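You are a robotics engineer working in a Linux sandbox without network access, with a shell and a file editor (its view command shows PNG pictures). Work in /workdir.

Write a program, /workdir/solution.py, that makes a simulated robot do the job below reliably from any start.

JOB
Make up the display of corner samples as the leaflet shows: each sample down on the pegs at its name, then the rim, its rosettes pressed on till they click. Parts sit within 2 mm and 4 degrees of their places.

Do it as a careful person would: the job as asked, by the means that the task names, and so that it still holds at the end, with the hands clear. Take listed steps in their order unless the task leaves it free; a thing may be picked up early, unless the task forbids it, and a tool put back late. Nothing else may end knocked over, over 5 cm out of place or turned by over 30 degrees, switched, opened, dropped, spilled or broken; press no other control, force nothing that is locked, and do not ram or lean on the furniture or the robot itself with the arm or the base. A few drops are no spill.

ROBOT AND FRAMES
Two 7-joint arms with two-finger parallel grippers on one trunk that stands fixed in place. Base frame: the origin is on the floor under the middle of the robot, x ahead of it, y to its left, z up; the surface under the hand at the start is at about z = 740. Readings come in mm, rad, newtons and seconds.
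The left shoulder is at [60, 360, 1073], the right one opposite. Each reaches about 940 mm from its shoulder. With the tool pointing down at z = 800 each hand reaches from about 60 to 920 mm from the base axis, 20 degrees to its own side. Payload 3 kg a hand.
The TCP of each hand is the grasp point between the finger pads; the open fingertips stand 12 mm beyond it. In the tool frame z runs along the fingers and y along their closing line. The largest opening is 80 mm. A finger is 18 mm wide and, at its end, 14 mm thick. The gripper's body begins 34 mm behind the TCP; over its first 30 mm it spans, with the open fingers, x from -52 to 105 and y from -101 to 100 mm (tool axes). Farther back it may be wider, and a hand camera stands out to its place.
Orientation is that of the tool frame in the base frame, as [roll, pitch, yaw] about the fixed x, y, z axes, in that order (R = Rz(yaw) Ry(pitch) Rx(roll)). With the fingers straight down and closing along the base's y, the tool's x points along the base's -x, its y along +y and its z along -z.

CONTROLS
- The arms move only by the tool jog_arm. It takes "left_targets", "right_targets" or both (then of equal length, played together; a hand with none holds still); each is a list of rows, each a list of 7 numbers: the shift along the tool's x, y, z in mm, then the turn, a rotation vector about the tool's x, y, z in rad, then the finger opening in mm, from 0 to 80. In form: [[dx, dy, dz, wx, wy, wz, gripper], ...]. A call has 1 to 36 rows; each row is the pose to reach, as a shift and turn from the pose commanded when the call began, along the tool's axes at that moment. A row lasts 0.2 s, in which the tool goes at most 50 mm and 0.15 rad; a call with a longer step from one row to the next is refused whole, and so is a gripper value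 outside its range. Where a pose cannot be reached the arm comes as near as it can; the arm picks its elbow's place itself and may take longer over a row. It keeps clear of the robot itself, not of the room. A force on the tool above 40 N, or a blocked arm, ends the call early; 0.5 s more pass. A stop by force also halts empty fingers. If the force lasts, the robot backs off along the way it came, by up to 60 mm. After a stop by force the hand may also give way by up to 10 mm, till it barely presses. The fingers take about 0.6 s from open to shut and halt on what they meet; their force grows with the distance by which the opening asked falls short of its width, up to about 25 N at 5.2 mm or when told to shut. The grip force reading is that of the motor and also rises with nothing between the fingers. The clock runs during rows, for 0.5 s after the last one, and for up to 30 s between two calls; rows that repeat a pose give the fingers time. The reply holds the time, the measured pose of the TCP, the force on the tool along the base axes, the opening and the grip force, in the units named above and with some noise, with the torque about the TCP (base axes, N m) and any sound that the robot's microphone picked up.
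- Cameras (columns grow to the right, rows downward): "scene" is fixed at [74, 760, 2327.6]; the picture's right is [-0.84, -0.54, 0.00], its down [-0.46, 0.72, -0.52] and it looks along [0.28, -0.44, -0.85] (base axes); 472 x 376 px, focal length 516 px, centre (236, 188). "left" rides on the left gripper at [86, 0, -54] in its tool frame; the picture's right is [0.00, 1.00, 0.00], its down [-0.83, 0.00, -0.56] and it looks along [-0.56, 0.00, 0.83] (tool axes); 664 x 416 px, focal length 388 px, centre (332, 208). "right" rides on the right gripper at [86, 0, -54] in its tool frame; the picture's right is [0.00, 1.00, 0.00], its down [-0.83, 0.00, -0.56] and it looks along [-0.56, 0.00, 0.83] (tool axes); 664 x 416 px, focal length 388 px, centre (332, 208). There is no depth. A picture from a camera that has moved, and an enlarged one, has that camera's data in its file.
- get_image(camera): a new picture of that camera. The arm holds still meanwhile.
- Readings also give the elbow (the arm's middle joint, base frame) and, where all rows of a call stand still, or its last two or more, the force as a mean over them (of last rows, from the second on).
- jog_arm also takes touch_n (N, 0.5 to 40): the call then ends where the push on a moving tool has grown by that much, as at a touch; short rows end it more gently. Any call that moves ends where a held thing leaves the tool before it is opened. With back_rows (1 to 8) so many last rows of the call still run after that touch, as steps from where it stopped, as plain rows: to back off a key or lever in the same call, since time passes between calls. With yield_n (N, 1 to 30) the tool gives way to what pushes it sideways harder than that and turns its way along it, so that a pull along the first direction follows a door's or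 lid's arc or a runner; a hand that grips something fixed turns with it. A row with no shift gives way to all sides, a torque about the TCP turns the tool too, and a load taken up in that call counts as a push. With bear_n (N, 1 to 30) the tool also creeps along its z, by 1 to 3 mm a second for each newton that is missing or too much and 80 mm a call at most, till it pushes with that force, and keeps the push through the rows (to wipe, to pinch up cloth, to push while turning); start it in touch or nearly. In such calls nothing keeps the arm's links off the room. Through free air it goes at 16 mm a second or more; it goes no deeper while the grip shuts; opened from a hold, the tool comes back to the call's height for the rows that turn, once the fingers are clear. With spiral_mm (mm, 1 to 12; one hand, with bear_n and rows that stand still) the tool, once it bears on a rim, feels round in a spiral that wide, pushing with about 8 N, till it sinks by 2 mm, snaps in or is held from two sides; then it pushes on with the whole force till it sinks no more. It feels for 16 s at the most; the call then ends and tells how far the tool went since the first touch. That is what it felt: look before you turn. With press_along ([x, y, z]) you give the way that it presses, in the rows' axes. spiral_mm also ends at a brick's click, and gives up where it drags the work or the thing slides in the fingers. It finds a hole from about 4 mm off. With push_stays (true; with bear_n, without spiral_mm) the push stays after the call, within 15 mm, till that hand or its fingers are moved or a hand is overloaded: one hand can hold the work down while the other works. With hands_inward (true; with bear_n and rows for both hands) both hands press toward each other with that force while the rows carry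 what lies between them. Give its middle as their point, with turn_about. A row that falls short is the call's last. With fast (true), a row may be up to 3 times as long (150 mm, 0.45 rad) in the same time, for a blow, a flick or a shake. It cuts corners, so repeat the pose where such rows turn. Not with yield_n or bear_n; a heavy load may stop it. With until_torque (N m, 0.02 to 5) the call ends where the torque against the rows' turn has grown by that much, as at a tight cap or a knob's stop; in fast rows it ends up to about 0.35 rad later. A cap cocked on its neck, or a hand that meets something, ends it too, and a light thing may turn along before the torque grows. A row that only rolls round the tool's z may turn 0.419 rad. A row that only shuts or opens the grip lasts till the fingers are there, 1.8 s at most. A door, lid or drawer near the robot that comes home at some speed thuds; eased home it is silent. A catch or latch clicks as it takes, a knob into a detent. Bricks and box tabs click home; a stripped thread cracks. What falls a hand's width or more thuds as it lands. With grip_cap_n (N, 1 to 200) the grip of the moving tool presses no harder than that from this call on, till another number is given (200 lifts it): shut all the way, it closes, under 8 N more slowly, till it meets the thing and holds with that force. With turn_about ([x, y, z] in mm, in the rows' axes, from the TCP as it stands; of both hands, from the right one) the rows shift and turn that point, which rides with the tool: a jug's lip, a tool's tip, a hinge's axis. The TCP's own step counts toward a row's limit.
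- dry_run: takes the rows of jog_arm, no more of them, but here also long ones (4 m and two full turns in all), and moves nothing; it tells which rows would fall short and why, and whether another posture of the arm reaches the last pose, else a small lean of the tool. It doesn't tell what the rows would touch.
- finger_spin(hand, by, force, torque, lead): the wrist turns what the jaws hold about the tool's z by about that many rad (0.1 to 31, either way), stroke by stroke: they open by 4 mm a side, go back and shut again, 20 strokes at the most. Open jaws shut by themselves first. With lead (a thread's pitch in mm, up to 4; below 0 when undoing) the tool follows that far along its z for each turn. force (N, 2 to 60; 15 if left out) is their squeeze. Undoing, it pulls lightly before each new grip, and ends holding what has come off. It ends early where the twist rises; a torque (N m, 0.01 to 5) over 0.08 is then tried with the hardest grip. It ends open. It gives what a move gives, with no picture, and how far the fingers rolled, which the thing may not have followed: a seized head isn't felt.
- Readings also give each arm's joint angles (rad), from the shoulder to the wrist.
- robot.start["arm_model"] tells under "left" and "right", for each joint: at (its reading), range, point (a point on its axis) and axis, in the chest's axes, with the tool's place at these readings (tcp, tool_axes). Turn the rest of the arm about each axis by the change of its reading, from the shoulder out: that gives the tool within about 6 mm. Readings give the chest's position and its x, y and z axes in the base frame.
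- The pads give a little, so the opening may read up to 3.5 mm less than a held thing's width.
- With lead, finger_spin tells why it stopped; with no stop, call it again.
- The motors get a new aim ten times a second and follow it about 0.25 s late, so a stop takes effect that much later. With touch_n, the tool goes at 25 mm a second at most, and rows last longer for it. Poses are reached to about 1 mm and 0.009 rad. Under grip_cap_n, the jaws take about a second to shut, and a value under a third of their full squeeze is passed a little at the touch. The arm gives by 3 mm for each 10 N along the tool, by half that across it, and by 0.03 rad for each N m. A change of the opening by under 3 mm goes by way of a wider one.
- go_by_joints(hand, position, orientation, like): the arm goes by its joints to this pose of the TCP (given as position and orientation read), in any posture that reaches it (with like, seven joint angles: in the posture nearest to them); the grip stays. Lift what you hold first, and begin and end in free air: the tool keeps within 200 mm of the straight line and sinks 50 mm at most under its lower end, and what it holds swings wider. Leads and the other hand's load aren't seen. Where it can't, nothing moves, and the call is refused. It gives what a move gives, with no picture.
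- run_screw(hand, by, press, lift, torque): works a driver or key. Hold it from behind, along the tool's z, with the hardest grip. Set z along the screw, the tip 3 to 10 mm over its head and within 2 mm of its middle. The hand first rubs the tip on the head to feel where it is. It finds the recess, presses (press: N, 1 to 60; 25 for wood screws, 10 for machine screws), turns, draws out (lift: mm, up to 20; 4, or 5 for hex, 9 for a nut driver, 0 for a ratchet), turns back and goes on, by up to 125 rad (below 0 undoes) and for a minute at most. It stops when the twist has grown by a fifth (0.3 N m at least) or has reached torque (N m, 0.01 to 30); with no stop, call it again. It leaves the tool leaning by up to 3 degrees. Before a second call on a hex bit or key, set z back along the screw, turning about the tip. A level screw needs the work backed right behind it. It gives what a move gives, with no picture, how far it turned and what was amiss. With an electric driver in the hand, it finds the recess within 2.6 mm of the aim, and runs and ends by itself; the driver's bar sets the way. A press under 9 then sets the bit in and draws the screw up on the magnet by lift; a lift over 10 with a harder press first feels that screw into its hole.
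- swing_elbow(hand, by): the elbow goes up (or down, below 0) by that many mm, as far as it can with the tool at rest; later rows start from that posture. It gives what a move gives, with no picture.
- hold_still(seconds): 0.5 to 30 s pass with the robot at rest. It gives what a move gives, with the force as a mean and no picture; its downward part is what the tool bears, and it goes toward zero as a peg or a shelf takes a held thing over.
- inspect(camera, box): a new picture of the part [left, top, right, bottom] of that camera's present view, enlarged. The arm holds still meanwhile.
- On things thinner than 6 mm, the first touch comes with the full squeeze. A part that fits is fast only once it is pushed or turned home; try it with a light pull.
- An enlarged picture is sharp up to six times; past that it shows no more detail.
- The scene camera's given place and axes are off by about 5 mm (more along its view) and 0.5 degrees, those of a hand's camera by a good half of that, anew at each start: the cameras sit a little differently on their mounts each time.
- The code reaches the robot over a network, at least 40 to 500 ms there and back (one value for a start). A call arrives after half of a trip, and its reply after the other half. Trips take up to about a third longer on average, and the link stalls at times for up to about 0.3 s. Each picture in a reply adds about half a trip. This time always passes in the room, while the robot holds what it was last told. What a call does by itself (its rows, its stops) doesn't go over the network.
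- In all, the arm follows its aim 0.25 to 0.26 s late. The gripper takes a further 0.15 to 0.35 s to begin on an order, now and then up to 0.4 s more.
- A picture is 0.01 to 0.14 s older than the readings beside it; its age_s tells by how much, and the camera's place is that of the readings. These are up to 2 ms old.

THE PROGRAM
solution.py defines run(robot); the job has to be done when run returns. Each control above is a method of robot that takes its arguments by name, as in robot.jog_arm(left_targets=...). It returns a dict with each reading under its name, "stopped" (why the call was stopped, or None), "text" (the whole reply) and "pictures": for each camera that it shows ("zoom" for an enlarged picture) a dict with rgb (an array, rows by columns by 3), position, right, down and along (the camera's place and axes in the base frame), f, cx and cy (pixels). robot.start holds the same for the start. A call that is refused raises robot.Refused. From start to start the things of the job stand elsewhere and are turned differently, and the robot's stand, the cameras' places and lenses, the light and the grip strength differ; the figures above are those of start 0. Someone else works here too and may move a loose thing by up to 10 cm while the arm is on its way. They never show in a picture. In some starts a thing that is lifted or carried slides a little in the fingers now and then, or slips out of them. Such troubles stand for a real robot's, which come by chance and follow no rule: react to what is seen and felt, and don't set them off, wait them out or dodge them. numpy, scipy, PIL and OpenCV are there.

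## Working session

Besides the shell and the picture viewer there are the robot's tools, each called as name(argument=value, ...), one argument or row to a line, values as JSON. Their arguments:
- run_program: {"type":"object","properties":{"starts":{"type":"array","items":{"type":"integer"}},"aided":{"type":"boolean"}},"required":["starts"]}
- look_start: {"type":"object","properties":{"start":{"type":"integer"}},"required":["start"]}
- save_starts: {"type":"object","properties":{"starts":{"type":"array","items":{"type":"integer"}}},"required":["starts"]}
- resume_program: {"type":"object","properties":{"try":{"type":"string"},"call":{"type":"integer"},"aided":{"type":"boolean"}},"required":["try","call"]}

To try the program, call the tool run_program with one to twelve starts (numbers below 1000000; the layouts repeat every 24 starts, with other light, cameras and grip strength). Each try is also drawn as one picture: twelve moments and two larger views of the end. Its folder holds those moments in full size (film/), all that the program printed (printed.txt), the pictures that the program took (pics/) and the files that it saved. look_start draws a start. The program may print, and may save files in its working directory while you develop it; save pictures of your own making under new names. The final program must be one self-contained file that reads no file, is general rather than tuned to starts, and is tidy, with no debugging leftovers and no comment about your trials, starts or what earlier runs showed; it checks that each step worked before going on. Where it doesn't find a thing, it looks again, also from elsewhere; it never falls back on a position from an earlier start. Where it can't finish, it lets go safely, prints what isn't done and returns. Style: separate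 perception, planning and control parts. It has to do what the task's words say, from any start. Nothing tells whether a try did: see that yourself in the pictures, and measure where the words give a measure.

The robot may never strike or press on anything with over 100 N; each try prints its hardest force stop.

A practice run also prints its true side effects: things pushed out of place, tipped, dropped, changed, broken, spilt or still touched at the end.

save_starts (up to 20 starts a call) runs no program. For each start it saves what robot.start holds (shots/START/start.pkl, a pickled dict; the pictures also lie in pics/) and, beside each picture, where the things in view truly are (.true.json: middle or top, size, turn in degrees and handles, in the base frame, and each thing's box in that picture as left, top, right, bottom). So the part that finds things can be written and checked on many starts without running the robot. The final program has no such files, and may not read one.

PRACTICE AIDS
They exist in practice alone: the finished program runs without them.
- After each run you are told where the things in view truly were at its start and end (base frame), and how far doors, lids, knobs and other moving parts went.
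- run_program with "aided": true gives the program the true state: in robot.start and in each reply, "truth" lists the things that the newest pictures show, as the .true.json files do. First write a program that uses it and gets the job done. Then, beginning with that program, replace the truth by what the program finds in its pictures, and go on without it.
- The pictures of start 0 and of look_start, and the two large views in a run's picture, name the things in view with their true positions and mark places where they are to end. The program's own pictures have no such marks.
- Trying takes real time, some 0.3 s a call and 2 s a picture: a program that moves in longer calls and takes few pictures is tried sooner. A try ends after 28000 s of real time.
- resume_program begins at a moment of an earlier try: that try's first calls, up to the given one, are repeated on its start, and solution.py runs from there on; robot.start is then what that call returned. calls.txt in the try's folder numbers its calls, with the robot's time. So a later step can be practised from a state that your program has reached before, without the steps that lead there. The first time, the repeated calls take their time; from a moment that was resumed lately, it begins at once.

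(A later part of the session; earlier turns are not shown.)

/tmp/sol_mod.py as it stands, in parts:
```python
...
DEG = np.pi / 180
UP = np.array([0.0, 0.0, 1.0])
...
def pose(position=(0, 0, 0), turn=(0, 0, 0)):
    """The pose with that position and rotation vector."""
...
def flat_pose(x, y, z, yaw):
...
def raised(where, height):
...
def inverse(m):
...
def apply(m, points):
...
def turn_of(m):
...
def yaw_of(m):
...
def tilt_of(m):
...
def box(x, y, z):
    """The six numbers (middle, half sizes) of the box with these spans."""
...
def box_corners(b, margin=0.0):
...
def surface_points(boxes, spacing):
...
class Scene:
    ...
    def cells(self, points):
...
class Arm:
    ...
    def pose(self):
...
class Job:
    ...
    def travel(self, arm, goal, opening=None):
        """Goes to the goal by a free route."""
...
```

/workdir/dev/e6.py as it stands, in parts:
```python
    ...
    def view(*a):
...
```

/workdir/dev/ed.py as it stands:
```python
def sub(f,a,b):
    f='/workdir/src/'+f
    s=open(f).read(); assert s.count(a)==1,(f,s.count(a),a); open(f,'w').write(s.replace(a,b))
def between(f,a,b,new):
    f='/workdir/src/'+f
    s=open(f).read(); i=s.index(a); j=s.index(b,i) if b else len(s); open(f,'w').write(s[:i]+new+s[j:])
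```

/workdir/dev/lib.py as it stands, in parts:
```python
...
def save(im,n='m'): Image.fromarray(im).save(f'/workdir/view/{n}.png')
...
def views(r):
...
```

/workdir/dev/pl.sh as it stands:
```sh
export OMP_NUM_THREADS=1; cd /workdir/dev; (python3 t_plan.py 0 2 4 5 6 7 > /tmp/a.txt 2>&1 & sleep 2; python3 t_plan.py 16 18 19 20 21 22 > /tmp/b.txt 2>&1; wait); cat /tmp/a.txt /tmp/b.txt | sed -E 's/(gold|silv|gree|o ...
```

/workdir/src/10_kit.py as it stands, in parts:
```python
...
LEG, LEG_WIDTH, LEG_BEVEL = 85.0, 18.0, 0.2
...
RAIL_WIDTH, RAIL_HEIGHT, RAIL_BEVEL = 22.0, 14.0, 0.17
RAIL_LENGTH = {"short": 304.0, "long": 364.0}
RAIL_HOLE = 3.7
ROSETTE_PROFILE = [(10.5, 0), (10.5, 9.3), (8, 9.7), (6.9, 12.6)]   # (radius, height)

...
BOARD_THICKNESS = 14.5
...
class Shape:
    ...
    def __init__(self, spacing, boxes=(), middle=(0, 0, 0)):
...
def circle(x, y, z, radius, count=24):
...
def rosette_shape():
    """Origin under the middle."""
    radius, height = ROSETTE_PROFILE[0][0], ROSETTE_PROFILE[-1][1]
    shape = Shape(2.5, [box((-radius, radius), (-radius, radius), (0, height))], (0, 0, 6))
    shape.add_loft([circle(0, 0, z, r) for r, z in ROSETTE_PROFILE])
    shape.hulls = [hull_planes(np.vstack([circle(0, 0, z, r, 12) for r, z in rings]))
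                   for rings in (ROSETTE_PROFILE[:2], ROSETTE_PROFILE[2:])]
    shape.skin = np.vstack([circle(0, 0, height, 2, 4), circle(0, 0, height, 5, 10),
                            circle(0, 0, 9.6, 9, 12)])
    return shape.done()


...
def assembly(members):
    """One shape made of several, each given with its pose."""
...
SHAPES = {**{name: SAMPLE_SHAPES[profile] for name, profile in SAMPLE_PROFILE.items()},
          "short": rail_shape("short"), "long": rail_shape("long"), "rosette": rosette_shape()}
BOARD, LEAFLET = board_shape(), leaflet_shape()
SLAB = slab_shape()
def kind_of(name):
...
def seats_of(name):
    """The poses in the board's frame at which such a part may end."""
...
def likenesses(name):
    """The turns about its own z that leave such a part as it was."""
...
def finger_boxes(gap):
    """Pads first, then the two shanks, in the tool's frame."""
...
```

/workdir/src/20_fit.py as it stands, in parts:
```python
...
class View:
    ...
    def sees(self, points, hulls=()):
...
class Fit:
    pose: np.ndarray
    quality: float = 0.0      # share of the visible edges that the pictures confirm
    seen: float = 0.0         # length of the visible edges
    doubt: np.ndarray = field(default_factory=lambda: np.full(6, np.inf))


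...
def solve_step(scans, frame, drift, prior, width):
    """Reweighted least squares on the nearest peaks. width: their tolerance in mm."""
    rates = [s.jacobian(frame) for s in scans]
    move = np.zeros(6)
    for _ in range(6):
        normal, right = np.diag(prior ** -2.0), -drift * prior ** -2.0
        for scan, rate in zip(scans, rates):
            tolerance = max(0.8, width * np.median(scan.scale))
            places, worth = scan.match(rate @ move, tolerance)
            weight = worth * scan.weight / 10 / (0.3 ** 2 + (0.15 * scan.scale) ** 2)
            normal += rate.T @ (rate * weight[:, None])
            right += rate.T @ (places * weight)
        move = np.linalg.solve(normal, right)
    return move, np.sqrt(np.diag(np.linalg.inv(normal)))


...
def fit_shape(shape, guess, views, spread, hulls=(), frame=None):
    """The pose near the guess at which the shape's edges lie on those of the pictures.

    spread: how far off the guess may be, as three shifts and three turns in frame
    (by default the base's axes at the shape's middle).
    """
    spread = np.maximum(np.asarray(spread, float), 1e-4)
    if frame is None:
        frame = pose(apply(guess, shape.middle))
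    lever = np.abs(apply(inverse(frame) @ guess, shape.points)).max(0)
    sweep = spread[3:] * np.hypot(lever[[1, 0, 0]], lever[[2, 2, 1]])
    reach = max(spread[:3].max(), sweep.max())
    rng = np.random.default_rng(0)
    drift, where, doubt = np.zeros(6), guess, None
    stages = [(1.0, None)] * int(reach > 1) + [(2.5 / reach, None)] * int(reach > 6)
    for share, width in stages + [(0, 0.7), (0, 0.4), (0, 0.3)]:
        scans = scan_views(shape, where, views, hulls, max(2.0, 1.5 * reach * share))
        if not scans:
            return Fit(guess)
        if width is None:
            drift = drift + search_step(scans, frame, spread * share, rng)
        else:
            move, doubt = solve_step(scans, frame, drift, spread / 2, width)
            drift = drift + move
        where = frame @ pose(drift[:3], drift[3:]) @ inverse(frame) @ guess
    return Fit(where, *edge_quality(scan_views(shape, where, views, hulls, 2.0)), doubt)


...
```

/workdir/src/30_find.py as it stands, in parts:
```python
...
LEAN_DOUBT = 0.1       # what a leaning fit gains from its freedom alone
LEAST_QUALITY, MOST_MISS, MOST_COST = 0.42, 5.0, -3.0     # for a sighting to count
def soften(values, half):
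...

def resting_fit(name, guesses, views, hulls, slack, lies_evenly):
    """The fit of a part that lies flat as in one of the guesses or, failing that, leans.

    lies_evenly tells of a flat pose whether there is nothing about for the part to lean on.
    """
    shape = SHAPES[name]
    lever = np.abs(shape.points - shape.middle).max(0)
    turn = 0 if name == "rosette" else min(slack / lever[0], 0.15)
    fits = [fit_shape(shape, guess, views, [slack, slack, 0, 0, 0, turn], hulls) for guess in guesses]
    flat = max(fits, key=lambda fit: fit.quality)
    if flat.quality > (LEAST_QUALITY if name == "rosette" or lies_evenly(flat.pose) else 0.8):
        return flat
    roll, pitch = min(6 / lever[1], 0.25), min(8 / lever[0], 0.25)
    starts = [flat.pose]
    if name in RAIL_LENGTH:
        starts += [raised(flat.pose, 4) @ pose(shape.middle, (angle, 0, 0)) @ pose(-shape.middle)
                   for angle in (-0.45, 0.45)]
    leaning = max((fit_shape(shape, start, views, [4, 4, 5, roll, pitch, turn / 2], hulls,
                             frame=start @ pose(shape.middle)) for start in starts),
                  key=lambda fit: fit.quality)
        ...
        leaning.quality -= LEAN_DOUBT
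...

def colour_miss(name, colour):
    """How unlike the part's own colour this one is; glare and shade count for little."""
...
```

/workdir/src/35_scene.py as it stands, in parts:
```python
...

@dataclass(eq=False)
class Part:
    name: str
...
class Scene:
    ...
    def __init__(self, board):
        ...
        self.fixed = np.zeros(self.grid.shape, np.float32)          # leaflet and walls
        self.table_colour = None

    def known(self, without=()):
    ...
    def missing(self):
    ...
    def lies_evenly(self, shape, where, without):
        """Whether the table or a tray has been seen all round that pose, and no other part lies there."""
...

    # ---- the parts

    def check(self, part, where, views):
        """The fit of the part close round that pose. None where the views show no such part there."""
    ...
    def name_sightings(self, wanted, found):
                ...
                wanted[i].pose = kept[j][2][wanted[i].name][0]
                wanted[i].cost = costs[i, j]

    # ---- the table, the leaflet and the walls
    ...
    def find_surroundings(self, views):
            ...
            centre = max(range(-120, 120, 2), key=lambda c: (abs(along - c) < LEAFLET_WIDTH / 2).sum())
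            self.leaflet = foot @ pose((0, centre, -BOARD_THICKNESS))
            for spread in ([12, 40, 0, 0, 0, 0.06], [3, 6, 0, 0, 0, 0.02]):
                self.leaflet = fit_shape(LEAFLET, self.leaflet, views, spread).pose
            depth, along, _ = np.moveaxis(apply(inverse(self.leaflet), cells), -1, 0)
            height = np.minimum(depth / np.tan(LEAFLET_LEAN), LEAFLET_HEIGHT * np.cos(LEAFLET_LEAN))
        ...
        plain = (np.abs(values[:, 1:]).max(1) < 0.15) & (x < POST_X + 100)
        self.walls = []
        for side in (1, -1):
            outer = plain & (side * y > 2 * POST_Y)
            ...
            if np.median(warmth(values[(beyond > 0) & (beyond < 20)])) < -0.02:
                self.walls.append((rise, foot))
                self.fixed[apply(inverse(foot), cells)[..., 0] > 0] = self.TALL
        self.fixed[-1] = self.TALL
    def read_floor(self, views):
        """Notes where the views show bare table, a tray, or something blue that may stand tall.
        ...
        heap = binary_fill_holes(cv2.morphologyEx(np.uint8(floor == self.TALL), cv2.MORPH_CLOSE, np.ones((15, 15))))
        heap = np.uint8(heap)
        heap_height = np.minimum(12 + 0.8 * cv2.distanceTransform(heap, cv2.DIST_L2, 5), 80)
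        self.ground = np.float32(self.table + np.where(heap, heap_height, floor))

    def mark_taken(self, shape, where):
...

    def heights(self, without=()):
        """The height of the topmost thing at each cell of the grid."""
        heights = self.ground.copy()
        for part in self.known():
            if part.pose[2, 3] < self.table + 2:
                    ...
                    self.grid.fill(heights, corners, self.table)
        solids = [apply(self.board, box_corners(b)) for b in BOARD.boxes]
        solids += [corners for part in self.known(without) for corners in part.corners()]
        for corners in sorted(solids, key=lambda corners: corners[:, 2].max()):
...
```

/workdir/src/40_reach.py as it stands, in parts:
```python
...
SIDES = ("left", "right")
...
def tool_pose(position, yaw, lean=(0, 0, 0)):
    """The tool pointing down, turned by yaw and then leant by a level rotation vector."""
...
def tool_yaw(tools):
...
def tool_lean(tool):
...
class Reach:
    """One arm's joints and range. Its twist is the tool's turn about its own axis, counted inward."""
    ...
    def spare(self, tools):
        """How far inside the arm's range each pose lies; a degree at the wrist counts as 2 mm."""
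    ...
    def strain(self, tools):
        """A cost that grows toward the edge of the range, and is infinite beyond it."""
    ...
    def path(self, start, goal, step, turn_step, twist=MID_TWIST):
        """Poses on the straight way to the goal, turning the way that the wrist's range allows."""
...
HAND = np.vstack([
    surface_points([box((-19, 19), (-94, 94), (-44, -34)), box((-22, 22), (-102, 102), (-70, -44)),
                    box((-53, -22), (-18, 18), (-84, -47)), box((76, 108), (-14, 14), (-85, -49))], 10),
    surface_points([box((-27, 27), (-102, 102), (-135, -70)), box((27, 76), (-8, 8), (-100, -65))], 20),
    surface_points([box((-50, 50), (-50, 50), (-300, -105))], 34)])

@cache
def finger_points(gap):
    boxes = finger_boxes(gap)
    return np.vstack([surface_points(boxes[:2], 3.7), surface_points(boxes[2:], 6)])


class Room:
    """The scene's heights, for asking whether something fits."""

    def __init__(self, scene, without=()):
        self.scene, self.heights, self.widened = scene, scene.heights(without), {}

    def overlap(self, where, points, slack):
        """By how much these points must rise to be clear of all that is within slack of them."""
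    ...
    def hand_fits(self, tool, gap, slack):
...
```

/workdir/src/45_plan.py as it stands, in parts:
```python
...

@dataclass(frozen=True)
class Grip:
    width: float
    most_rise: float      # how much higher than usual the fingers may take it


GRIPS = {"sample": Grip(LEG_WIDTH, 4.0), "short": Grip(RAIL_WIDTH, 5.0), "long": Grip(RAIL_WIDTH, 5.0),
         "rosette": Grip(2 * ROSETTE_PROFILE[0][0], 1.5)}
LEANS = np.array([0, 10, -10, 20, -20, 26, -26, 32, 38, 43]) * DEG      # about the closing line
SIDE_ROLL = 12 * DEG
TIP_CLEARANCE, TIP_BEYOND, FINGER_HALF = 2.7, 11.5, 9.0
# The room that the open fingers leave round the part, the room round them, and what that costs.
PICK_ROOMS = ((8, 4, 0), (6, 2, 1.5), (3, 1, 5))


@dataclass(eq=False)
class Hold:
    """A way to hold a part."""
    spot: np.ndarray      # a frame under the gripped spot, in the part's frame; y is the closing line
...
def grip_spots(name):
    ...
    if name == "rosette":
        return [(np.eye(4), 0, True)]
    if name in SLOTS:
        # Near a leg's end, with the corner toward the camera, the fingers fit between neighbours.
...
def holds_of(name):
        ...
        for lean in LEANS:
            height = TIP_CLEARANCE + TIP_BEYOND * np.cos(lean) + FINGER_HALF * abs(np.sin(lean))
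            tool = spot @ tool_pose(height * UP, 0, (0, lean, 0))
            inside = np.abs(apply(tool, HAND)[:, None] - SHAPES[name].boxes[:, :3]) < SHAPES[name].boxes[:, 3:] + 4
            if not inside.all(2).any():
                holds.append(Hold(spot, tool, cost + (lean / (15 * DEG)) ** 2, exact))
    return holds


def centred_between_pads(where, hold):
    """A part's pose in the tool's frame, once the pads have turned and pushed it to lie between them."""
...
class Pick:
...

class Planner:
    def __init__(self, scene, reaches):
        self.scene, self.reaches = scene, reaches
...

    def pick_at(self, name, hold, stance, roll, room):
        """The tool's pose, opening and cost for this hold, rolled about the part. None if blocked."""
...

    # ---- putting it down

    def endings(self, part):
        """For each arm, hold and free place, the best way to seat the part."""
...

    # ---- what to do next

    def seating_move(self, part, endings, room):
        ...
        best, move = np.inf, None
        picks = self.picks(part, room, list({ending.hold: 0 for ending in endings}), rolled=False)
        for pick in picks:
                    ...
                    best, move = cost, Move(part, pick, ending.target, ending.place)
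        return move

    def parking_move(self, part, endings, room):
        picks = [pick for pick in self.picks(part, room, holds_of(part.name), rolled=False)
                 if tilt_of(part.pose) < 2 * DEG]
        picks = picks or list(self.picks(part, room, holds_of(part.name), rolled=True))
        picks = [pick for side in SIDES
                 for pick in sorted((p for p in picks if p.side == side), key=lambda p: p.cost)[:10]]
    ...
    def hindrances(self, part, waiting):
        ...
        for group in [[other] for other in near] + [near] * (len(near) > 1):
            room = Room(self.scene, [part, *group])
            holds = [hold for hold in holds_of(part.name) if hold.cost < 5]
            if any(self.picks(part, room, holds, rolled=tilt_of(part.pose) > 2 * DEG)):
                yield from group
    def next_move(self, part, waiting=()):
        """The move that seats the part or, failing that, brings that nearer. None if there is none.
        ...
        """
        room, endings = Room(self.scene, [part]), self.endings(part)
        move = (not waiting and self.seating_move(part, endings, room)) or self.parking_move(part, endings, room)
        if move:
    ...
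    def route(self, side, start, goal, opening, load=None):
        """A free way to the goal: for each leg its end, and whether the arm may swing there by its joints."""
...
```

View /workdir/view/m.png

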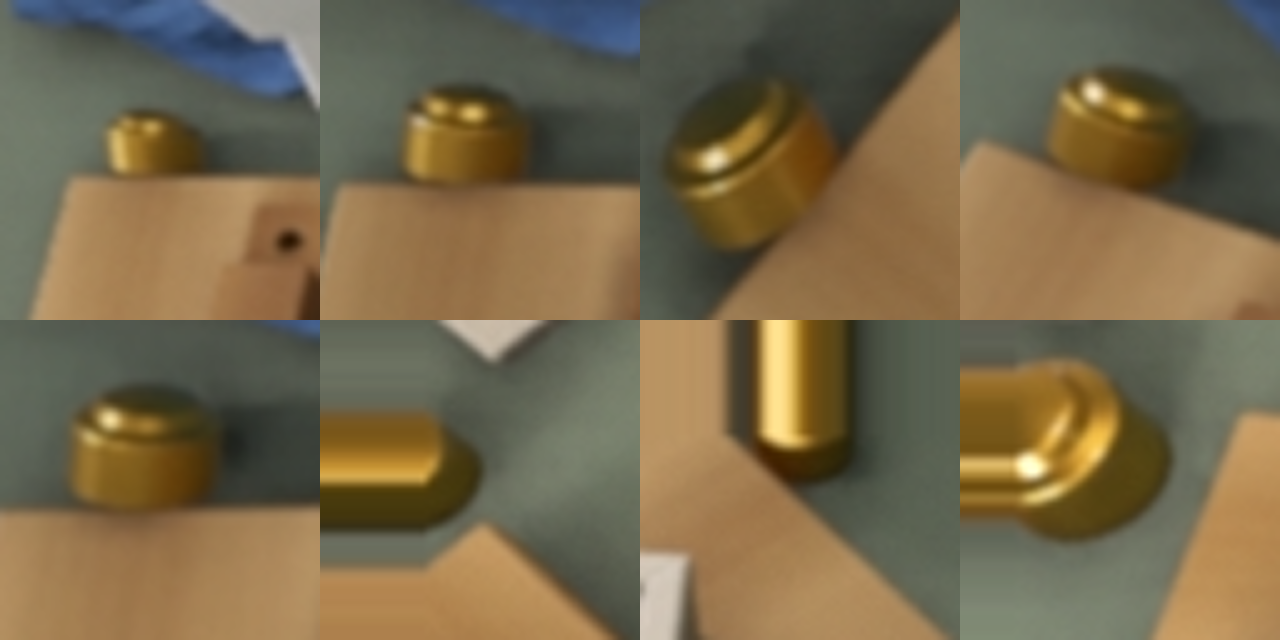

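```bash
cd /workdir/dev; cat > /tmp/e.py <<'E'
import sys; sys.path.insert(0,'/workdir/dev')
from ed import *
# ---------------- kit
sub('10_kit.py','(8, 9.7), (6.9, 12.6)]   # (radius, height)','(8, 9.7), (6.9, 12.6), (3.5, 14.1)]   # (radius, height)')
sub('10_kit.py','''circle(0, 0, height, 2, 4), circle(0, 0, height, 5, 10),''','''circle(0, 0, height, 2, 4), circle(0, 0, height - 0.7, 5, 10),''')
# ---------------- fit
sub('20_fit.py','''    doubt: np.ndarray = field(default_factory=lambda: np.full(6, np.inf))
''','')
sub('20_fit.py','    return move, np.sqrt(np.diag(np.linalg.inv(normal)))','    return move')
sub('20_fit.py','drift, where, doubt = np.zeros(6), guess, None','drift, where = np.zeros(6), guess')
sub('20_fit.py','''            move, doubt = solve_step(scans, frame, drift, spread / 2, width)
            drift = drift + move
''','''            drift = drift + solve_step(scans, frame, drift, spread / 2, width)
''')
sub('20_fit.py','hulls, 2.0)), doubt)','hulls, 2.0)))')
# ---------------- find
between('30_find.py','def resting_fit','def colour_miss','''def tumbled_fit(flat, views, hulls):
    """The best fit of a rosette that leans, lies on its side or lies upside down about that pose."""
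    shape, fits = SHAPES["rosette"], []
    middle = apply(flat, shape.middle)
    ray = (middle - views[0].eye) / (middle - views[0].eye)[2]
    for tilt, count in ((35, 6), (90, 8), (180, 1)):
        for way in circle(0, 0, 0, tilt * DEG, count):
            start = pose(turn=way) @ pose(-shape.middle)
            rise = flat[2, 3] - middle[2] - apply(start, shape.points)[:, 2].min()
            start = pose(middle + rise * ray) @ start
            fits.append(fit_shape(shape, start, views, [5, 5, 4, 0.35, 0.35, 0], hulls, start @ pose(shape.middle)))
    return max(fits, key=lambda fit: fit.quality)


def leaning_fit(name, flat, views, hulls, turn):
    """The best fit of a sample or a rail that is propped on something about that pose."""
    shape = SHAPES[name]
    lever = np.abs(shape.points - shape.middle).max(0)
    spread = [4, 4, 5, min(6 / lever[1], 0.25), min(8 / lever[0], 0.25), turn]
    starts = [flat]
    if name in RAIL_LENGTH:
        starts += [raised(flat, 4) @ pose(shape.middle, (angle, 0, 0)) @ pose(-shape.middle)
                   for angle in (-0.45, 0.45)]
    return max((fit_shape(shape, start, views, spread, hulls, start @ pose(shape.middle)) for start in starts),
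               key=lambda fit: fit.quality)


def resting_fit(name, guesses, views, hulls, slack, lies_evenly):
    """The fit of a part that lies flat as in one of the guesses or, failing that, leans.

    lies_evenly tells of a flat pose whether there is nothing about for the part to lean on.
    """
    shape = SHAPES[name]
    turn = 0 if name == "rosette" else min(slack / np.abs(shape.points - shape.middle)[:, 0].max(), 0.15)
    fits = [fit_shape(shape, guess, views, [slack, slack, 0, 0, 0, turn], hulls) for guess in guesses]
    flat = max(fits, key=lambda fit: fit.quality)
    lowest = min((guess for guess in guesses if tilt_of(guess) < 0.01), key=lambda guess: guess[2, 3])
    if name == "rosette":
        if flat.quality > 0.7 and tilt_of(flat.pose) < 0.01:
            return flat
        leaning = tumbled_fit(lowest, views, hulls)
        plausible = tilt_of(leaning.pose) > 15 * DEG
    else:
        if flat.quality > (LEAST_QUALITY if lies_evenly(flat.pose) else 0.8):
            return flat
        leaning = leaning_fit(name, flat.pose, views, hulls, turn / 2)
        underside = apply(leaning.pose, shape.skin * [1, 1, 0])[:, 2]
        off_level = np.ptp(underside) > 3 or underside.min() > flat.pose[2, 3] + 4
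        plausible = off_level and underside.max() > lowest[2, 3] + 4.5
    leaning.quality -= LEAN_DOUBT * (tilt_of(flat.pose) < 0.01)
    return leaning if plausible and leaning.quality > flat.quality else flat


''')
# ---------------- scene
sub('35_scene.py','''                wanted[i].cost = costs[i, j]
''','')
sub('35_scene.py','''        self.walls = []
''','')
sub('35_scene.py','''                self.walls.append((rise, foot))
''','')
sub('35_scene.py','''            self.leaflet = foot @ pose((0, centre, -BOARD_THICKNESS))
            for spread in ([12, 40, 0, 0, 0, 0.06], [3, 6, 0, 0, 0, 0.02]):
                self.leaflet = fit_shape(LEAFLET, self.leaflet, views, spread).pose
''','''            self.leaflet = foot @ pose((0, centre, -BOARD_THICKNESS))
            for spread in ([12, 40, 0, 0, 0, 0.06], [3, 6, 0, 0, 0, 0.02]):
                self.leaflet = fit_shape(LEAFLET, self.leaflet, views, spread).pose
''')
sub('35_scene.py','''        self.table_colour = None
''','''        self.fluff = np.zeros(self.grid.shape, np.float32)          # cloth that gives way
        self.leaflet = self.table_colour = None
''')
sub('35_scene.py','''        heap = np.uint8(heap)
        heap_height = np.minimum(12 + 0.8 * cv2.distanceTransform(heap, cv2.DIST_L2, 5), 80)
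        self.ground = np.float32(self.table + np.where(heap, heap_height, floor))
''','''        self.fluff = heap * np.minimum(6 + 0.4 * cv2.distanceTransform(np.uint8(heap), cv2.DIST_L2, 5), 40)
        self.ground = np.float32(self.table + np.where(heap, self.fluff, floor))
''')
sub('35_scene.py','''    def heights(self, without=()):
        """The height of the topmost thing at each cell of the grid."""
        heights = self.ground.copy()
''','''    def heights(self, without=(), firm=False):
        """The height of the topmost thing at each cell of the grid; firm: of what doesn't give way."""
        heights = self.ground + (0 if firm else self.fluff)
''')
sub('35_scene.py','''    # ---- the parts

''','''    # ---- the board

    def seat(self, name, place):
        return self.board @ seats_of(name)[place]

    def follow_board(self, views, point, hulls=()):
        """Measures the board again round the point, for it lies loose. Gives how it has moved.

        A change no larger than the pictures' error counts for little.
        """
        seated = [part for part in self.parts if part.place is not None]
        shape = assembly([(BOARD, np.eye(4)), (SLAB, np.eye(4))]
                         + [(part.shape, seats_of(part.name)[part.place]) for part in seated
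                            if any(view.sees(apply(part.pose, part.shape.skin)).any() for view in views)])
        frame = pose(point)
        fit = fit_shape(shape, self.board, views, [3, 3, 0, 0, 0, 0.008], hulls, frame)
        if fit.quality < 0.55:
            wider = fit_shape(shape, self.board, views, [14, 14, 0, 0, 0, 0.05], hulls, frame)
            fit = wider if wider.quality > fit.quality + 0.08 else fit
        if fit.quality < 0.45 or fit.seen < 250:
            return np.eye(4)
        change = inverse(frame) @ fit.pose @ inverse(self.board) @ frame
        change = np.r_[change[:2, 3], 0, yaw_of(change)]
        change = frame @ flat_pose(*change * soften(np.linalg.norm(change * [1, 1, 0, 100]), 1.3)) @ inverse(frame)
        self.board = change @ self.board
        for part in seated:
            part.pose = self.seat(part.name, part.place)
        return change

    # ---- the parts

''')
# ---------------- reach
sub('40_reach.py','''    surface_points([box((-50, 50), (-50, 50), (-300, -105))], 34)])''','''    *[circle(0, 0, z, 48, 12) for z in range(-300, -100, 24)], circle(0, 0, -105, 48, 24)])''')
sub('40_reach.py','''def finger_points(gap):
    boxes = finger_boxes(gap)
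    return np.vstack([surface_points(boxes[:2], 3.7), surface_points(boxes[2:], 6)])
''','''def finger_points(gap, travel=0):
    """Points on the fingers at that gap, and on their way while it narrows by travel."""
    boxes = finger_boxes(gap - travel / 2) + [0, 0, 0, 0, travel / 4, 0]
    return np.vstack([surface_points(boxes[:2], 3.7), surface_points(boxes[2:], 6)])
''')
sub('40_reach.py','''    def __init__(self, scene, without=()):
        self.scene, self.heights, self.widened = scene, scene.heights(without), {}
''','''    def __init__(self, scene, without=(), firm=False):
        self.scene, self.heights, self.widened = scene, scene.heights(without, firm), {}
''')
# ---------------- plan
between('45_plan.py','@dataclass(frozen=True)','@dataclass(eq=False)\nclass Hold','''@dataclass(frozen=True)
class Grip:
    width: float
    clearance: float      # of the fingertips over what the part lies on
    most_rise: float      # how much higher than that the fingers may take it


GRIPS = {"sample": Grip(LEG_WIDTH, 4.0, 3.0), "short": Grip(RAIL_WIDTH, 3.2, 4.5), "long": Grip(RAIL_WIDTH, 3.2, 4.5),
         "rosette": Grip(2 * ROSETTE_PROFILE[0][0], 2.7, 3.5)}
LEANS = np.array([0, 10, -10, 20, -20, 26, -26, 32, 38, 43, 48]) * DEG      # about the closing line
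SIDE_ROLL = 12 * DEG
SWEEPS = (0, 12, -12, 26, -26)      # how far one finger may draw a rosette along as the two shut
TIP_BEYOND, FINGER_HALF, WIDEST = 11.5, 9.0, 80
# The room that the open fingers leave round the part, the room round them, and what that costs.
PICK_ROOMS = ((8, 4, 0), (6, 2, 1.5), (3, 1, 5))


''')
sub('45_plan.py','''            height = TIP_CLEARANCE + TIP_BEYOND * np.cos(lean) + FINGER_HALF * abs(np.sin(lean))
''','''            height = GRIPS[kind_of(name)].clearance + TIP_BEYOND * np.cos(lean) + FINGER_HALF * abs(np.sin(lean))
''')
sub('45_plan.py','''                holds.append(Hold(spot, tool, cost + (lean / (15 * DEG)) ** 2, exact))
''','''                upright = name != "rosette" or abs(lean) < 27 * DEG
                holds.append(Hold(spot, tool, cost + (lean / (15 * DEG)) ** 2, exact and upright))
''')
sub('45_plan.py','''class Planner:
''','''def put_downs(load):
    """Where the tool may let go of its load, from where that will lie, with costs; level first.

    A part that has turned between the pads may be let go tilted, and then settles.
    """
    shape, tool = load.part.shape, inverse(load.where)
    fingers = raised(tool, -2), finger_points(round(GRIPS[kind_of(load.part.name)].width))
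    body = np.vstack([shape.points, apply(*fingers)])
    choices = []
    for angle in sorted(range(-80, 81, 10), key=abs):
        turn = pose(shape.middle, angle * DEG * tool[:3, 1]) @ pose(-shape.middle)
        choices.append((raised(turn @ tool, -apply(turn, body)[:, 2].min()), (angle / 4) ** 2))
    return choices


class Planner:
''')
between('45_plan.py','    def pick_at(','    # ---- putting it down','''    def pick_at(self, name, hold, stance, roll, sweep, room):
        """The tool's pose, opening and cost for this hold, and whether it meets the part squarely.

        The hand is rolled about the part, and stands aside by sweep. None if there is no room.
        """
        grip = GRIPS[kind_of(name)]
        pivot = hold.spot @ pose(7 * UP)
        centred = stance @ pivot @ pose(turn=(roll, 0, 0)) @ inverse(pivot) @ hold.tool
        if sweep and abs(room.overlap(stance, [sweep * hold.tool[:3, 1]], 0)) > 2:
            return None
        for play, slack, cost in PICK_ROOMS:
            least = round(grip.width + 2 * play + 10 * abs(np.sin(roll)))
            opening = min(least + 2 * abs(sweep), WIDEST)
            tool = centred @ pose((0, np.sign(sweep) * (opening - least) / 2, 0))
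            fingers = finger_points(opening, opening - grip.width if sweep else 0)
            rise = max(room.overlap(tool, fingers, slack) + 1.2, 0)
            if rise <= grip.most_rise and (rise := max(room.overlap(tool, HAND, slack + 1) + 1, rise)) <= grip.most_rise:
                doubt = 6 * sum(np.linalg.norm(other[:3, 3] - tool[:3, 3]) < 12
                                and np.linalg.norm(turn_of(inverse(other) @ tool)) < 0.4 for other in self.failed)
                cost += rise + rise ** 2 / 3 + doubt + (roll / (6 * DEG)) ** 2 / 2 + np.sqrt(abs(sweep) / 4)
                return raised(tool, rise), opening, cost, rise < 1 and abs(roll) < 0.01 and not sweep
        return None

    def picks(self, part, room, holds, awkward):
        """The free ways to take the part with these holds; awkward: also with the hand rolled or aside."""
        stances = part.pose @ likenesses(part.name)
        for hold in holds:
            spares = np.max([reach.spare(stances @ hold.tool) for reach in self.reaches.values()], axis=0)
            for stance in stances[spares > (-60 if awkward else 0)]:
                slant = np.arcsin((stance @ hold.spot)[2, 1])
                if not awkward:
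                    ways = [(0, 0)]
                elif part.name == "rosette":
                    ways = [(-slant, sweep) for sweep in SWEEPS if abs(slant) < 0.2]
                else:
                    ways = [(roll, 0) for roll in {0, -slant / 2, -slant, SIDE_ROLL - slant, -SIDE_ROLL - slant}]
                for tool, opening, cost, square in filter(None, (
                        self.pick_at(part.name, hold, stance, *way, room) for way in ways)):
                    for side, reach in self.reaches.items():
                        if (strain := reach.strain(tool)) < np.inf:
                            yield Pick(side, hold, stance, tool, opening, cost + hold.cost + strain, square)

    def difficulty(self, part):
        """The cost of the plainest way to take the part."""
        if part.pose is None:
            return np.inf
        picks = self.picks(part, Room(self.scene, [part], firm=True), holds_of(part.name), tilt_of(part.pose) > 2 * DEG)
        return min((pick.cost for pick in picks), default=part.middle[0])

''')
sub('45_plan.py','''    # ---- what to do next
''','''    def put_down(self, side, load, target):
        """The tool's pose at which to let the load go, so that it comes to lie at the target."""
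        room, gap = Room(self.scene, [load.part]), round(GRIPS[kind_of(load.part.name)].width)
        return next((target @ tool for tool, _ in put_downs(load) if self.reaches[side].spare(target @ tool) > 0
                     and room.hand_fits(raised(target @ tool, 2), gap, 1)), None)

    # ---- what to do next
''')
sub('45_plan.py','list({ending.hold: 0 for ending in endings}), rolled=False)','list({ending.hold: 0 for ending in endings}), awkward=False)')
sub('45_plan.py','''        picks = [pick for pick in self.picks(part, room, holds_of(part.name), rolled=False)
                 if tilt_of(part.pose) < 2 * DEG]
        picks = picks or list(self.picks(part, room, holds_of(part.name), rolled=True))
''','''        plain = tilt_of(part.pose) < 2 * DEG and part.name != "rosette"
        picks = list(self.picks(part, room, holds_of(part.name), awkward=False)) if plain else []
        picks = picks or list(self.picks(part, room, holds_of(part.name), awkward=True))
''')
sub('45_plan.py','''            room = Room(self.scene, [part, *group])
''','''            room = Room(self.scene, [part, *group], firm=True)
''')
sub('45_plan.py','rolled=tilt_of(part.pose) > 2 * DEG)):','awkward=tilt_of(part.pose) > 2 * DEG)):')
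sub('45_plan.py','room, endings = Room(self.scene, [part]), self.endings(part)\n        move','room, endings = Room(self.scene, [part], firm=True), self.endings(part)\n        move')
E
python3 /tmp/e.py; cat > t_ros3.py <<'E'
from lib import *
ST=pickle.load(open('/workdir/shots/0/start.pkl','rb')); R={s:Reach(s,ST) for s in SIDES}
def load(s):
    sc=pickle.load(open(f'/tmp/sc{s}.pkl','rb')); cnt={}; sc.read_floor([])
    for p in sc.parts:
        if p.name!='rosette':
            k=cnt.get(p.name,0); cnt[p.name]=k+1; p.pose=sc.board@seats_of(p.name)[k]; p.place=k
    return sc
if __name__=='__main__':
  for s in map(int,sys.argv[1:]):
    sc=load(s); pl=Planner(sc,R); o=[]; t0=time.time()
    for n in range(9):
        loose=[p for p in sc.known() if p.place is None]
        if not loose: break
        part=min(loose,key=pl.difficulty); m=pl.next_move(part)
        if m is None: o.append(f'{part.middle[:2].round()} NONE'); part.pose=None; continue
        P=m.pick; sw=(inverse(P.stance@P.hold.tool)@P.tool)[1,3]; rise=(P.tool-P.stance@P.hold.tool)[2,3]
        if P.cost>3: o.append(f'{part.middle[:2].round()} t{tilt_of(part.pose)/DEG:.0f} c{P.cost:.0f} l{np.linalg.norm(tool_lean(P.tool))/DEG:.0f} y{tool_yaw(P.tool)/DEG:.0f} o{P.opening} sw{sw:.0f} r{rise:.1f} s{R[P.side].spare(P.tool):.0f} ->{m.place}'+('' if pl.route(P.side,tool_pose((600,0,900),0),raised(P.tool,42),P.opening) else ' NOROUTE'))
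        m.part.pose,m.part.place=m.target,m.place
    print(s,round(time.time()-t0),len(sc.missing()),' | '.join(o),flush=True)
E
export OMP_NUM_THREADS=1; python3 -c "import lib"; (python3 t_ros3.py $(seq 0 11) > /tmp/a.txt 2>&1 & sleep 2; python3 t_ros3.py $(seq 12 23) > /tmp/b.txt 2>&1; wait); cat /tmp/a.txt /tmp/b.txt | sed -E 's/ +/ /g; s/\[ /[/g; s/\. /,/g; s/\.\]/]/g; s/ t0//g'
```

```text
0 2 0 [921,-330] c9 l38 y-140 o37 sw-0 r0.0 s8 ->None
1 1 2 [922,-391] c6 l26 y180 o37 sw0 r0.0 s6 ->1 | [880,-313] NONE
2 2 0 [892,-277] c5 l20 y-170 o33 sw-0 r0.6 s20 ->3 | [886,273] c10 l38 y110 o37 sw0 r0.0 s3 ->None
3 3 0 [909,192] c10 l43 y150 o37 sw0 r0.0 s15 ->None | [889,-308] c20 l43 y-140 o27 sw0 r2.6 s18 ->None
4 2 0 
5 1 0 [903,-497] c5 l26 y170 o37 sw0 r0.0 s14 ->3
6 1 1 [915,-408] c5 l26 y-180 o37 sw0 r0.0 s12 ->1 | [875,-349] NONE
7 2 0 [883,-490] c5 l20 y0 o33 sw0 r0.0 s22 ->1 | [918,-412] c9 l38 y-150 o37 sw-0 r0.0 s14 ->None
8 2 0 [904,-439] c4 l26 y170 o37 sw0 r0.0 s20 ->1 | [905,-304] c10 l38 y-140 o61 sw12 r0.0 s16 ->None
9 1 0 [877,-391] c4 l20 y180 o33 sw0 r0.0 s38 ->3
10 1 0 [910,-417] c8 l26 y30 o33 sw0 r0.0 s5 ->1 | [921,-374] c8 l26 y20 o33 sw0 r0.3 s3 ->3
11 2 1 [928,-324] c11 l43 y-140 o37 sw-0 r0.0 s6 ->None | [915,174] NONE
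12 3 1 [900,-462] c4 l26 y170 o37 sw0 r0.0 s22 ->3 | [874,120] c8 l26 y110 o80 sw22 r0.0 s8 ->None | [816,230] NONE
13 1 0 [895,-378] c3 l20 y180 o37 sw0 r0.0 s21 ->3
14 1 0 [910,-427] c5 l26 y180 o37 sw0 r0.0 s15 ->3
15 2 0 [891,187] c10 l26 y-40 o27 sw0 r0.0 s12 ->2 | [880,-314] c13 l32 y-180 o51 sw12 r1.4 s56 ->None
16 4 0 [889,-476] c3 l20 y170 o37 sw0 r0.0 s18 ->1 | [905,-364] c11 l26 y40 o27 sw0 r0.0 s7 ->None | [898,128] c18 l48 y130 o27 sw0 r0.0 s11 ->None
17 1 1 [850,284] c4 l26 y180 o37 sw0 r1.0 s73 ->2 | [907,-295] c5 l26 y-180 o37 sw0 r0.0 s18 ->1 | [879,-209] NONE
18 2 0 [895,-445] c4 l20 y170 o37 sw0 r0.0 s16 ->1 | [916,-363] c14 l43 y-140 o57 sw12 r0.0 s7 ->None
19 1 0 
20 3 0 [903,228] c15 l48 y120 o33 sw0 r0.0 s6 ->None | [884,-282] c16 l43 y180 o37 sw-0 r2.6 s3 ->None
21 2 0 [901,244] c5 l26 y170 o37 sw0 r0.0 s19 ->0 | [934,-393] c8 l32 y170 o37 sw-0 r0.0 s3 ->None
22 1 1 [889,-223] c4 l20 y-170 o37 sw0 r0.0 s16 ->1 | [892,293] c6 l20 y-40 o33 sw0 r0.0 s11 ->2
23 1 0 
```

```bash
cd /workdir/dev; cat > t_hm.py <<'E'
from t_ros3 import *
ims=[]
for s,p in ((1,(880,-313)),(6,(875,-349)),(12,(816,230)),(17,(879,-209)),(11,(915,174)),(3,(889,-308))):
    sc0=pickle.load(open(f'/tmp/sc{s}.pkl','rb')); print(s,[q.name for q in sc0.missing()])
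    sc=load(s); h=np.clip((sc.heights(firm=True)-sc.table)*5,0,255).astype(np.uint8); im=cv2.applyColorMap(h,cv2.COLORMAP_TURBO)[...,::-1].copy(); im[~np.isfinite(sc.floor)]//=2
    i,j=sc.cells(np.array(p)); im=im[i-100:i+100,j-100:j+100][::-1,::-1]; ims.append(cv2.resize(im,None,fx=2,fy=2,interpolation=0))
save(np.vstack([np.hstack(ims[:3]),np.hstack(ims[3:])]))
E
python3 t_hm.py
```

```text
1 ['rosette']
6 []
12 []
17 []
11 []
3 []
```

View /workdir/view/m.png

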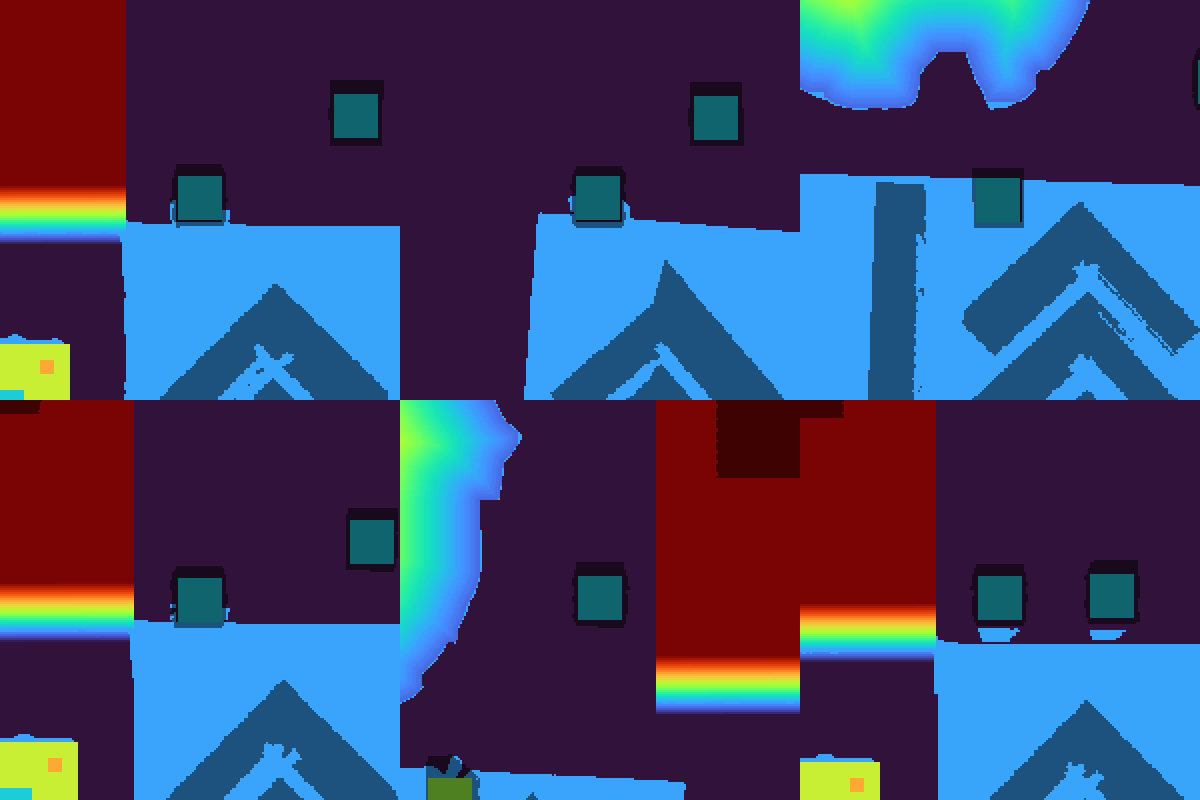

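```bash
cd /workdir/dev; cat > /tmp/e.py <<'E'
import sys; sys.path.insert(0,'/workdir/dev')
from ed import *
sub('35_scene.py','''        solids = [apply(self.board, box_corners(b)) for b in BOARD.boxes]
''','''        heights = cv2.morphologyEx(heights, cv2.MORPH_OPEN, np.ones((9, 9)))     # specks are shade
        solids = [apply(self.board, box_corners(b)) for b in BOARD.boxes]
''')
E
python3 /tmp/e.py; cat > t_ros9.py <<'E'
from t_ros3 import *
for s,p in ((1,(880,-313)),(6,(875,-349)),(17,(879,-209)),(11,(915,174)),(3,(889,-308)),(16,(898,128)),(20,(884,-282))):
    sc=load(s); part=min(sc.known(),key=lambda q:np.linalg.norm(q.middle[:2]-p))
    for q in sc.parts[16:]:
        if q is not part and q.pose is not None and (s!=3): q.pose=None
    room=Room(sc,[part],True); res=[]
    for lean in np.arange(-28,58,4)*DEG:
      h=2.7+11.5*np.cos(lean)+9*abs(np.sin(lean))
      for yaw in np.arange(-180,180,10)*DEG:
        for sw in (0,13,-13,26,-26):
          for ah in (0,3,-3,6,-6):
            t=part.pose@flat_pose(0,0,0,yaw-yaw_of(part.pose))@tool_pose((ah,sw,h),0,(0,lean,0))
            sp=max(r.spare(t) for r in R.values())
            if sp<3: continue
            op=min(27+2*abs(sw),80)
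            f=room.overlap(t,finger_points(op,op-21 if sw else 0),1)+1.2; hd=room.overlap(t,HAND,2)+1
            res.append((round(float(max(f,hd)),1),round(lean/DEG),round(yaw/DEG),sw,ah,round(float(sp)),round(float(f),1),round(float(hd),1)))
    for ahs in ((0,),(3,-3),(6,-6)): print(s,sorted(r for r in res if r[4] in ahs)[:3])
E
python3 t_ros9.py
```

```text
1 [(3.7, 48, -170, 0, 0, 41, 3.7, 2.9), (3.7, 48, -170, 13, 0, 33, 3.7, 2.9), (3.7, 48, -170, 26, 0, 24, 3.7, 2.9)]
1 [(1.8, 36, -160, 0, -3, 5, 1.8, -10.5), (2.7, 44, -170, 0, 3, 33, 2.7, -2.2), (2.7, 44, -170, 13, 3, 23, 2.7, -2.2)]
1 [(4.4, 36, -150, 13, -6, 20, 4.4, -12.2), (4.4, 36, -150, 26, -6, 15, 4.4, -12.2), (4.6, 40, -150, 0, -6, 4, 4.6, -1.6)]
6 [(-1.2, 32, -180, -26, 0, 61, -1.2, -17.0), (-1.2, 32, -180, -13, 0, 61, -1.2, -17.0), (-1.2, 32, -180, 0, 0, 55, -1.2, -17.0)]
6 [(-1.5, -24, -10, 0, 3, 45, -1.5, -5.7), (-1.5, -24, 0, -26, 3, 46, -1.5, -5.7), (-1.5, -24, 0, -13, 3, 46, -1.5, -5.7)]
6 [(-1.5, -24, -10, -13, 6, 44, -1.5, -5.7), (-1.5, -24, -10, 0, 6, 42, -1.5, -5.7), (-1.5, -24, 0, -26, 6, 43, -1.5, -5.7)]
17 [(2.9, 48, -170, 0, 0, 46, 1.4, 2.9), (2.9, 48, -170, 13, 0, 50, 1.4, 2.9), (2.9, 48, -170, 26, 0, 53, 1.4, 2.9)]
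17 [(4.6, 40, -170, 0, 3, 38, 4.6, -7.2), (4.6, 40, -170, 13, 3, 55, 4.6, -7.2), (4.6, 40, -170, 26, 3, 54, 4.6, -7.2)]
17 [(3.1, 48, -180, 0, 6, 6, 3.1, 2.9), (3.1, 48, -180, 13, 6, 11, 3.1, 2.9), (3.1, 48, -180, 26, 6, 16, 3.1, 2.9)]
11 [(45.4, 56, 120, 26, 0, 13, 45.4, 2.1), (46.0, 52, 120, 26, 0, 12, 46.0, -3.0), (46.6, 48, 120, 26, 0, 10, 46.6, -8.1)]
11 [(-0.8, 52, 130, 0, 3, 6, -1.5, -0.8), (3.2, 56, 130, 0, 3, 8, -1.5, 3.2), (5.9, 48, 130, 0, 3, 4, -1.5, 5.9)]
11 [(-1.5, 48, 130, 0, 6, 7, -1.5, -3.6), (0.4, 52, 130, 0, 6, 8, -1.5, 0.4), (4.0, 56, 130, 0, 6, 10, -1.5, 4.0)]
3 [(1.8, 36, -140, 26, 0, 21, 1.8, -12.2), (2.2, 40, -140, 0, 0, 28, 2.2, -1.0), (2.2, 40, -140, 26, 0, 25, 2.2, -7.2)]
3 [(-0.2, 40, -150, 0, 3, 5, -0.2, -1.6), (0.5, 40, -150, 13, 3, 13, 0.5, -7.2), (0.5, 40, -150, 26, 3, 21, 0.5, -7.2)]
3 [(4.4, 36, -150, 26, 6, 17, 4.4, -12.2), (4.6, 40, -150, 13, 6, 10, 4.6, -7.2), (4.6, 40, -150, 26, 6, 18, 4.6, -7.2)]
16 [(-1.5, 44, 130, 0, 0, 8, -1.5, -6.3), (-1.5, 48, 130, 0, 0, 11, -1.5, -2.8), (-0.3, 44, 140, -13, 0, 9, -0.3, -1.4)]
16 [(-1.5, 44, 130, 0, 3, 11, -1.5, -5.5), (-1.5, 44, 140, -13, 3, 12, -1.5, -2.1), (-1.5, 44, 140, 0, 3, 17, -1.5, -2.2)]
16 [(-1.5, 40, 120, 13, 6, 9, -1.5, -7.2), (-1.5, 44, 120, 13, 6, 12, -1.5, -2.2), (-1.5, 44, 130, 0, 6, 13, -1.5, -4.3)]
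20 [(-1.5, 28, -180, 0, 0, 43, -1.5, -3.7), (-1.5, 28, -180, 13, 0, 44, -1.5, -3.7), (-1.5, 32, -180, 0, 0, 49, -1.5, -9.0)]
20 [(-1.5, -24, 10, -26, 3, 31, -1.5, -5.7), (-1.5, -24, 10, -13, 3, 32, -1.5, -5.7), (-1.5, -24, 10, 0, 3, 33, -1.5, -5.7)]
20 [(-1.5, -24, 10, -26, 6, 28, -1.5, -5.7), (-1.5, -24, 10, -13, 6, 29, -1.5, -5.7), (-1.5, -24, 10, 0, 6, 30, -1.5, -5.7)]
```

```bash
cd /workdir/dev; cat > /tmp/e.py <<'E'
import sys; sys.path.insert(0,'/workdir/dev')
from ed import *
sub('45_plan.py','''        return [(np.eye(4), 0, True)]
''','''        return [(pose((ahead, 0, 0)), abs(ahead) / 3, ahead == 0) for ahead in (0, 3, -3, 5.5)]
''')
sub('45_plan.py','32, 38, 43, 48]) * DEG','32, 37, 42, 47, 51]) * DEG')
sub('45_plan.py','(3, 1, 5))','(3, 1, 5), (2, 0, 12))')
sub('45_plan.py','''def centred_between_pads(''','''def bite(name, hold, tool):
    """How much of the part's wall the pads cover at most. tool: its pose in the part's frame."""
    if name != "rosette":
        return np.inf
    wall = ROSETTE_PROFILE[1][1]
    x, _, z = apply(inverse(tool), np.linspace(0, wall, 20)[:, None] * UP).T
    return wall * np.mean((abs(x) < FINGER_HALF + 0.5) & (z < TIP_BEYOND))


def centred_between_pads(''')
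sub('45_plan.py','def bite(name, hold, tool):','def bite(name, tool):')
between('45_plan.py','            rise = max(room.overlap(tool, fingers, slack) + 1.2, 0)','    def picks(','''            rise = max(room.overlap(tool, fingers, slack) + 1.2, 0)
            if rise <= grip.most_rise:
                rise = max(room.overlap(tool, HAND, slack + 1) + 1, rise)
            tool = raised(tool, rise)
            if rise <= grip.most_rise and (lack := max(5 - bite(name, inverse(stance) @ tool), 0)) < 2.8:
                doubt = 6 * sum(np.linalg.norm(other[:3, 3] - tool[:3, 3]) < 12
                                and np.linalg.norm(turn_of(inverse(other) @ tool)) < 0.4 for other in self.failed)
                cost += rise + lack ** 2 + doubt + (roll / (6 * DEG)) ** 2 / 2 + np.sqrt(abs(sweep) / 4)
                return tool, opening, cost, rise < 1 and abs(roll) < 0.01 and not sweep
        return None

''')
E
python3 /tmp/e.py; sed -i 's/if P.cost>3: o.append(f.{part.middle\[:2\].round()} t/if P.cost>7: o.append(f'"'"'{part.middle[:2].round()} a{P.hold.spot[0,3]:.0f} b{bite("rosette",inverse(P.stance)@P.tool):.1f} t/' t_ros3.py; cat > ros.sh <<'E'
export OMP_NUM_THREADS=1; cd /workdir/dev; python3 -c "import lib"; (python3 t_ros3.py $(seq 0 11) > /tmp/a.txt 2>&1 & sleep 2; python3 t_ros3.py $(seq 12 23) > /tmp/b.txt 2>&1; wait); cat /tmp/a.txt /tmp/b.txt | sed -E 's/ +/ /g; s/\[ /[/g; s/\. /,/g; s/\.\]/]/g; s/ t0//g; s/ sw-?0//g; s/ r0.0//g; s/ a0//g' | grep '\['
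E
bash ros.sh
```

```text
0 5 0 [921,-330] b6.5 c9 l37 y-140 o37 s7 ->None
1 4 1 [880,-313] a-3 b3.7 c25 l37 y-160 o49 sw12 s13 ->None
2 5 0 [886,273] b5.1 c8 l26 y110 o61 sw12 s8 ->None
3 8 0 [909,192] b5.6 c10 l42 y140 o37 r0.4 s14 ->None | [889,-308] a3 b4.2 c15 l37 y-150 o51 sw12 s26 ->None
6 3 0 [875,-349] b4.2 c10 l26 y180 o27 r1.0 s52 ->1
7 5 0 [918,-412] b6.5 c9 l37 y-150 o37 s10 ->None
8 6 0 [905,-304] a-3 b3.7 c10 l26 y40 o33 s11 ->None
10 3 0 [910,-417] b5.1 c8 l26 y30 o33 s5 ->1 | [921,-374] b4.7 c8 l26 y20 o33 r0.3 s3 ->3
11 7 0 [928,-324] b6.0 c11 l42 y-140 o37 s5 ->None | [915,174] a3 b7.0 c21 l51 y130 o27 s6 ->None
12 7 1 [874,120] b5.1 c8 l26 y110 o80 sw22 s8 ->None | [816,230] NONE
15 2 0 [891,187] b5.1 c10 l26 y-40 o27 s12 ->2
16 8 0 [905,-364] a-3 b3.7 c10 l26 y40 o33 s9 ->None | [898,128] a3 b5.6 c15 l47 y130 o33 s13 ->None
17 5 0 [879,-209] b2.3 c25 l47 y-170 o27 r3.0 s46 ->None
18 5 0 [916,-363] a3 b4.7 c15 l42 y-150 o27 s25 ->None
20 5 0 [903,228] a3 b5.6 c14 l47 y130 o33 s21 ->None
21 4 0 [934,-393] b5.6 c8 l32 y180 o37 s4 ->None
```

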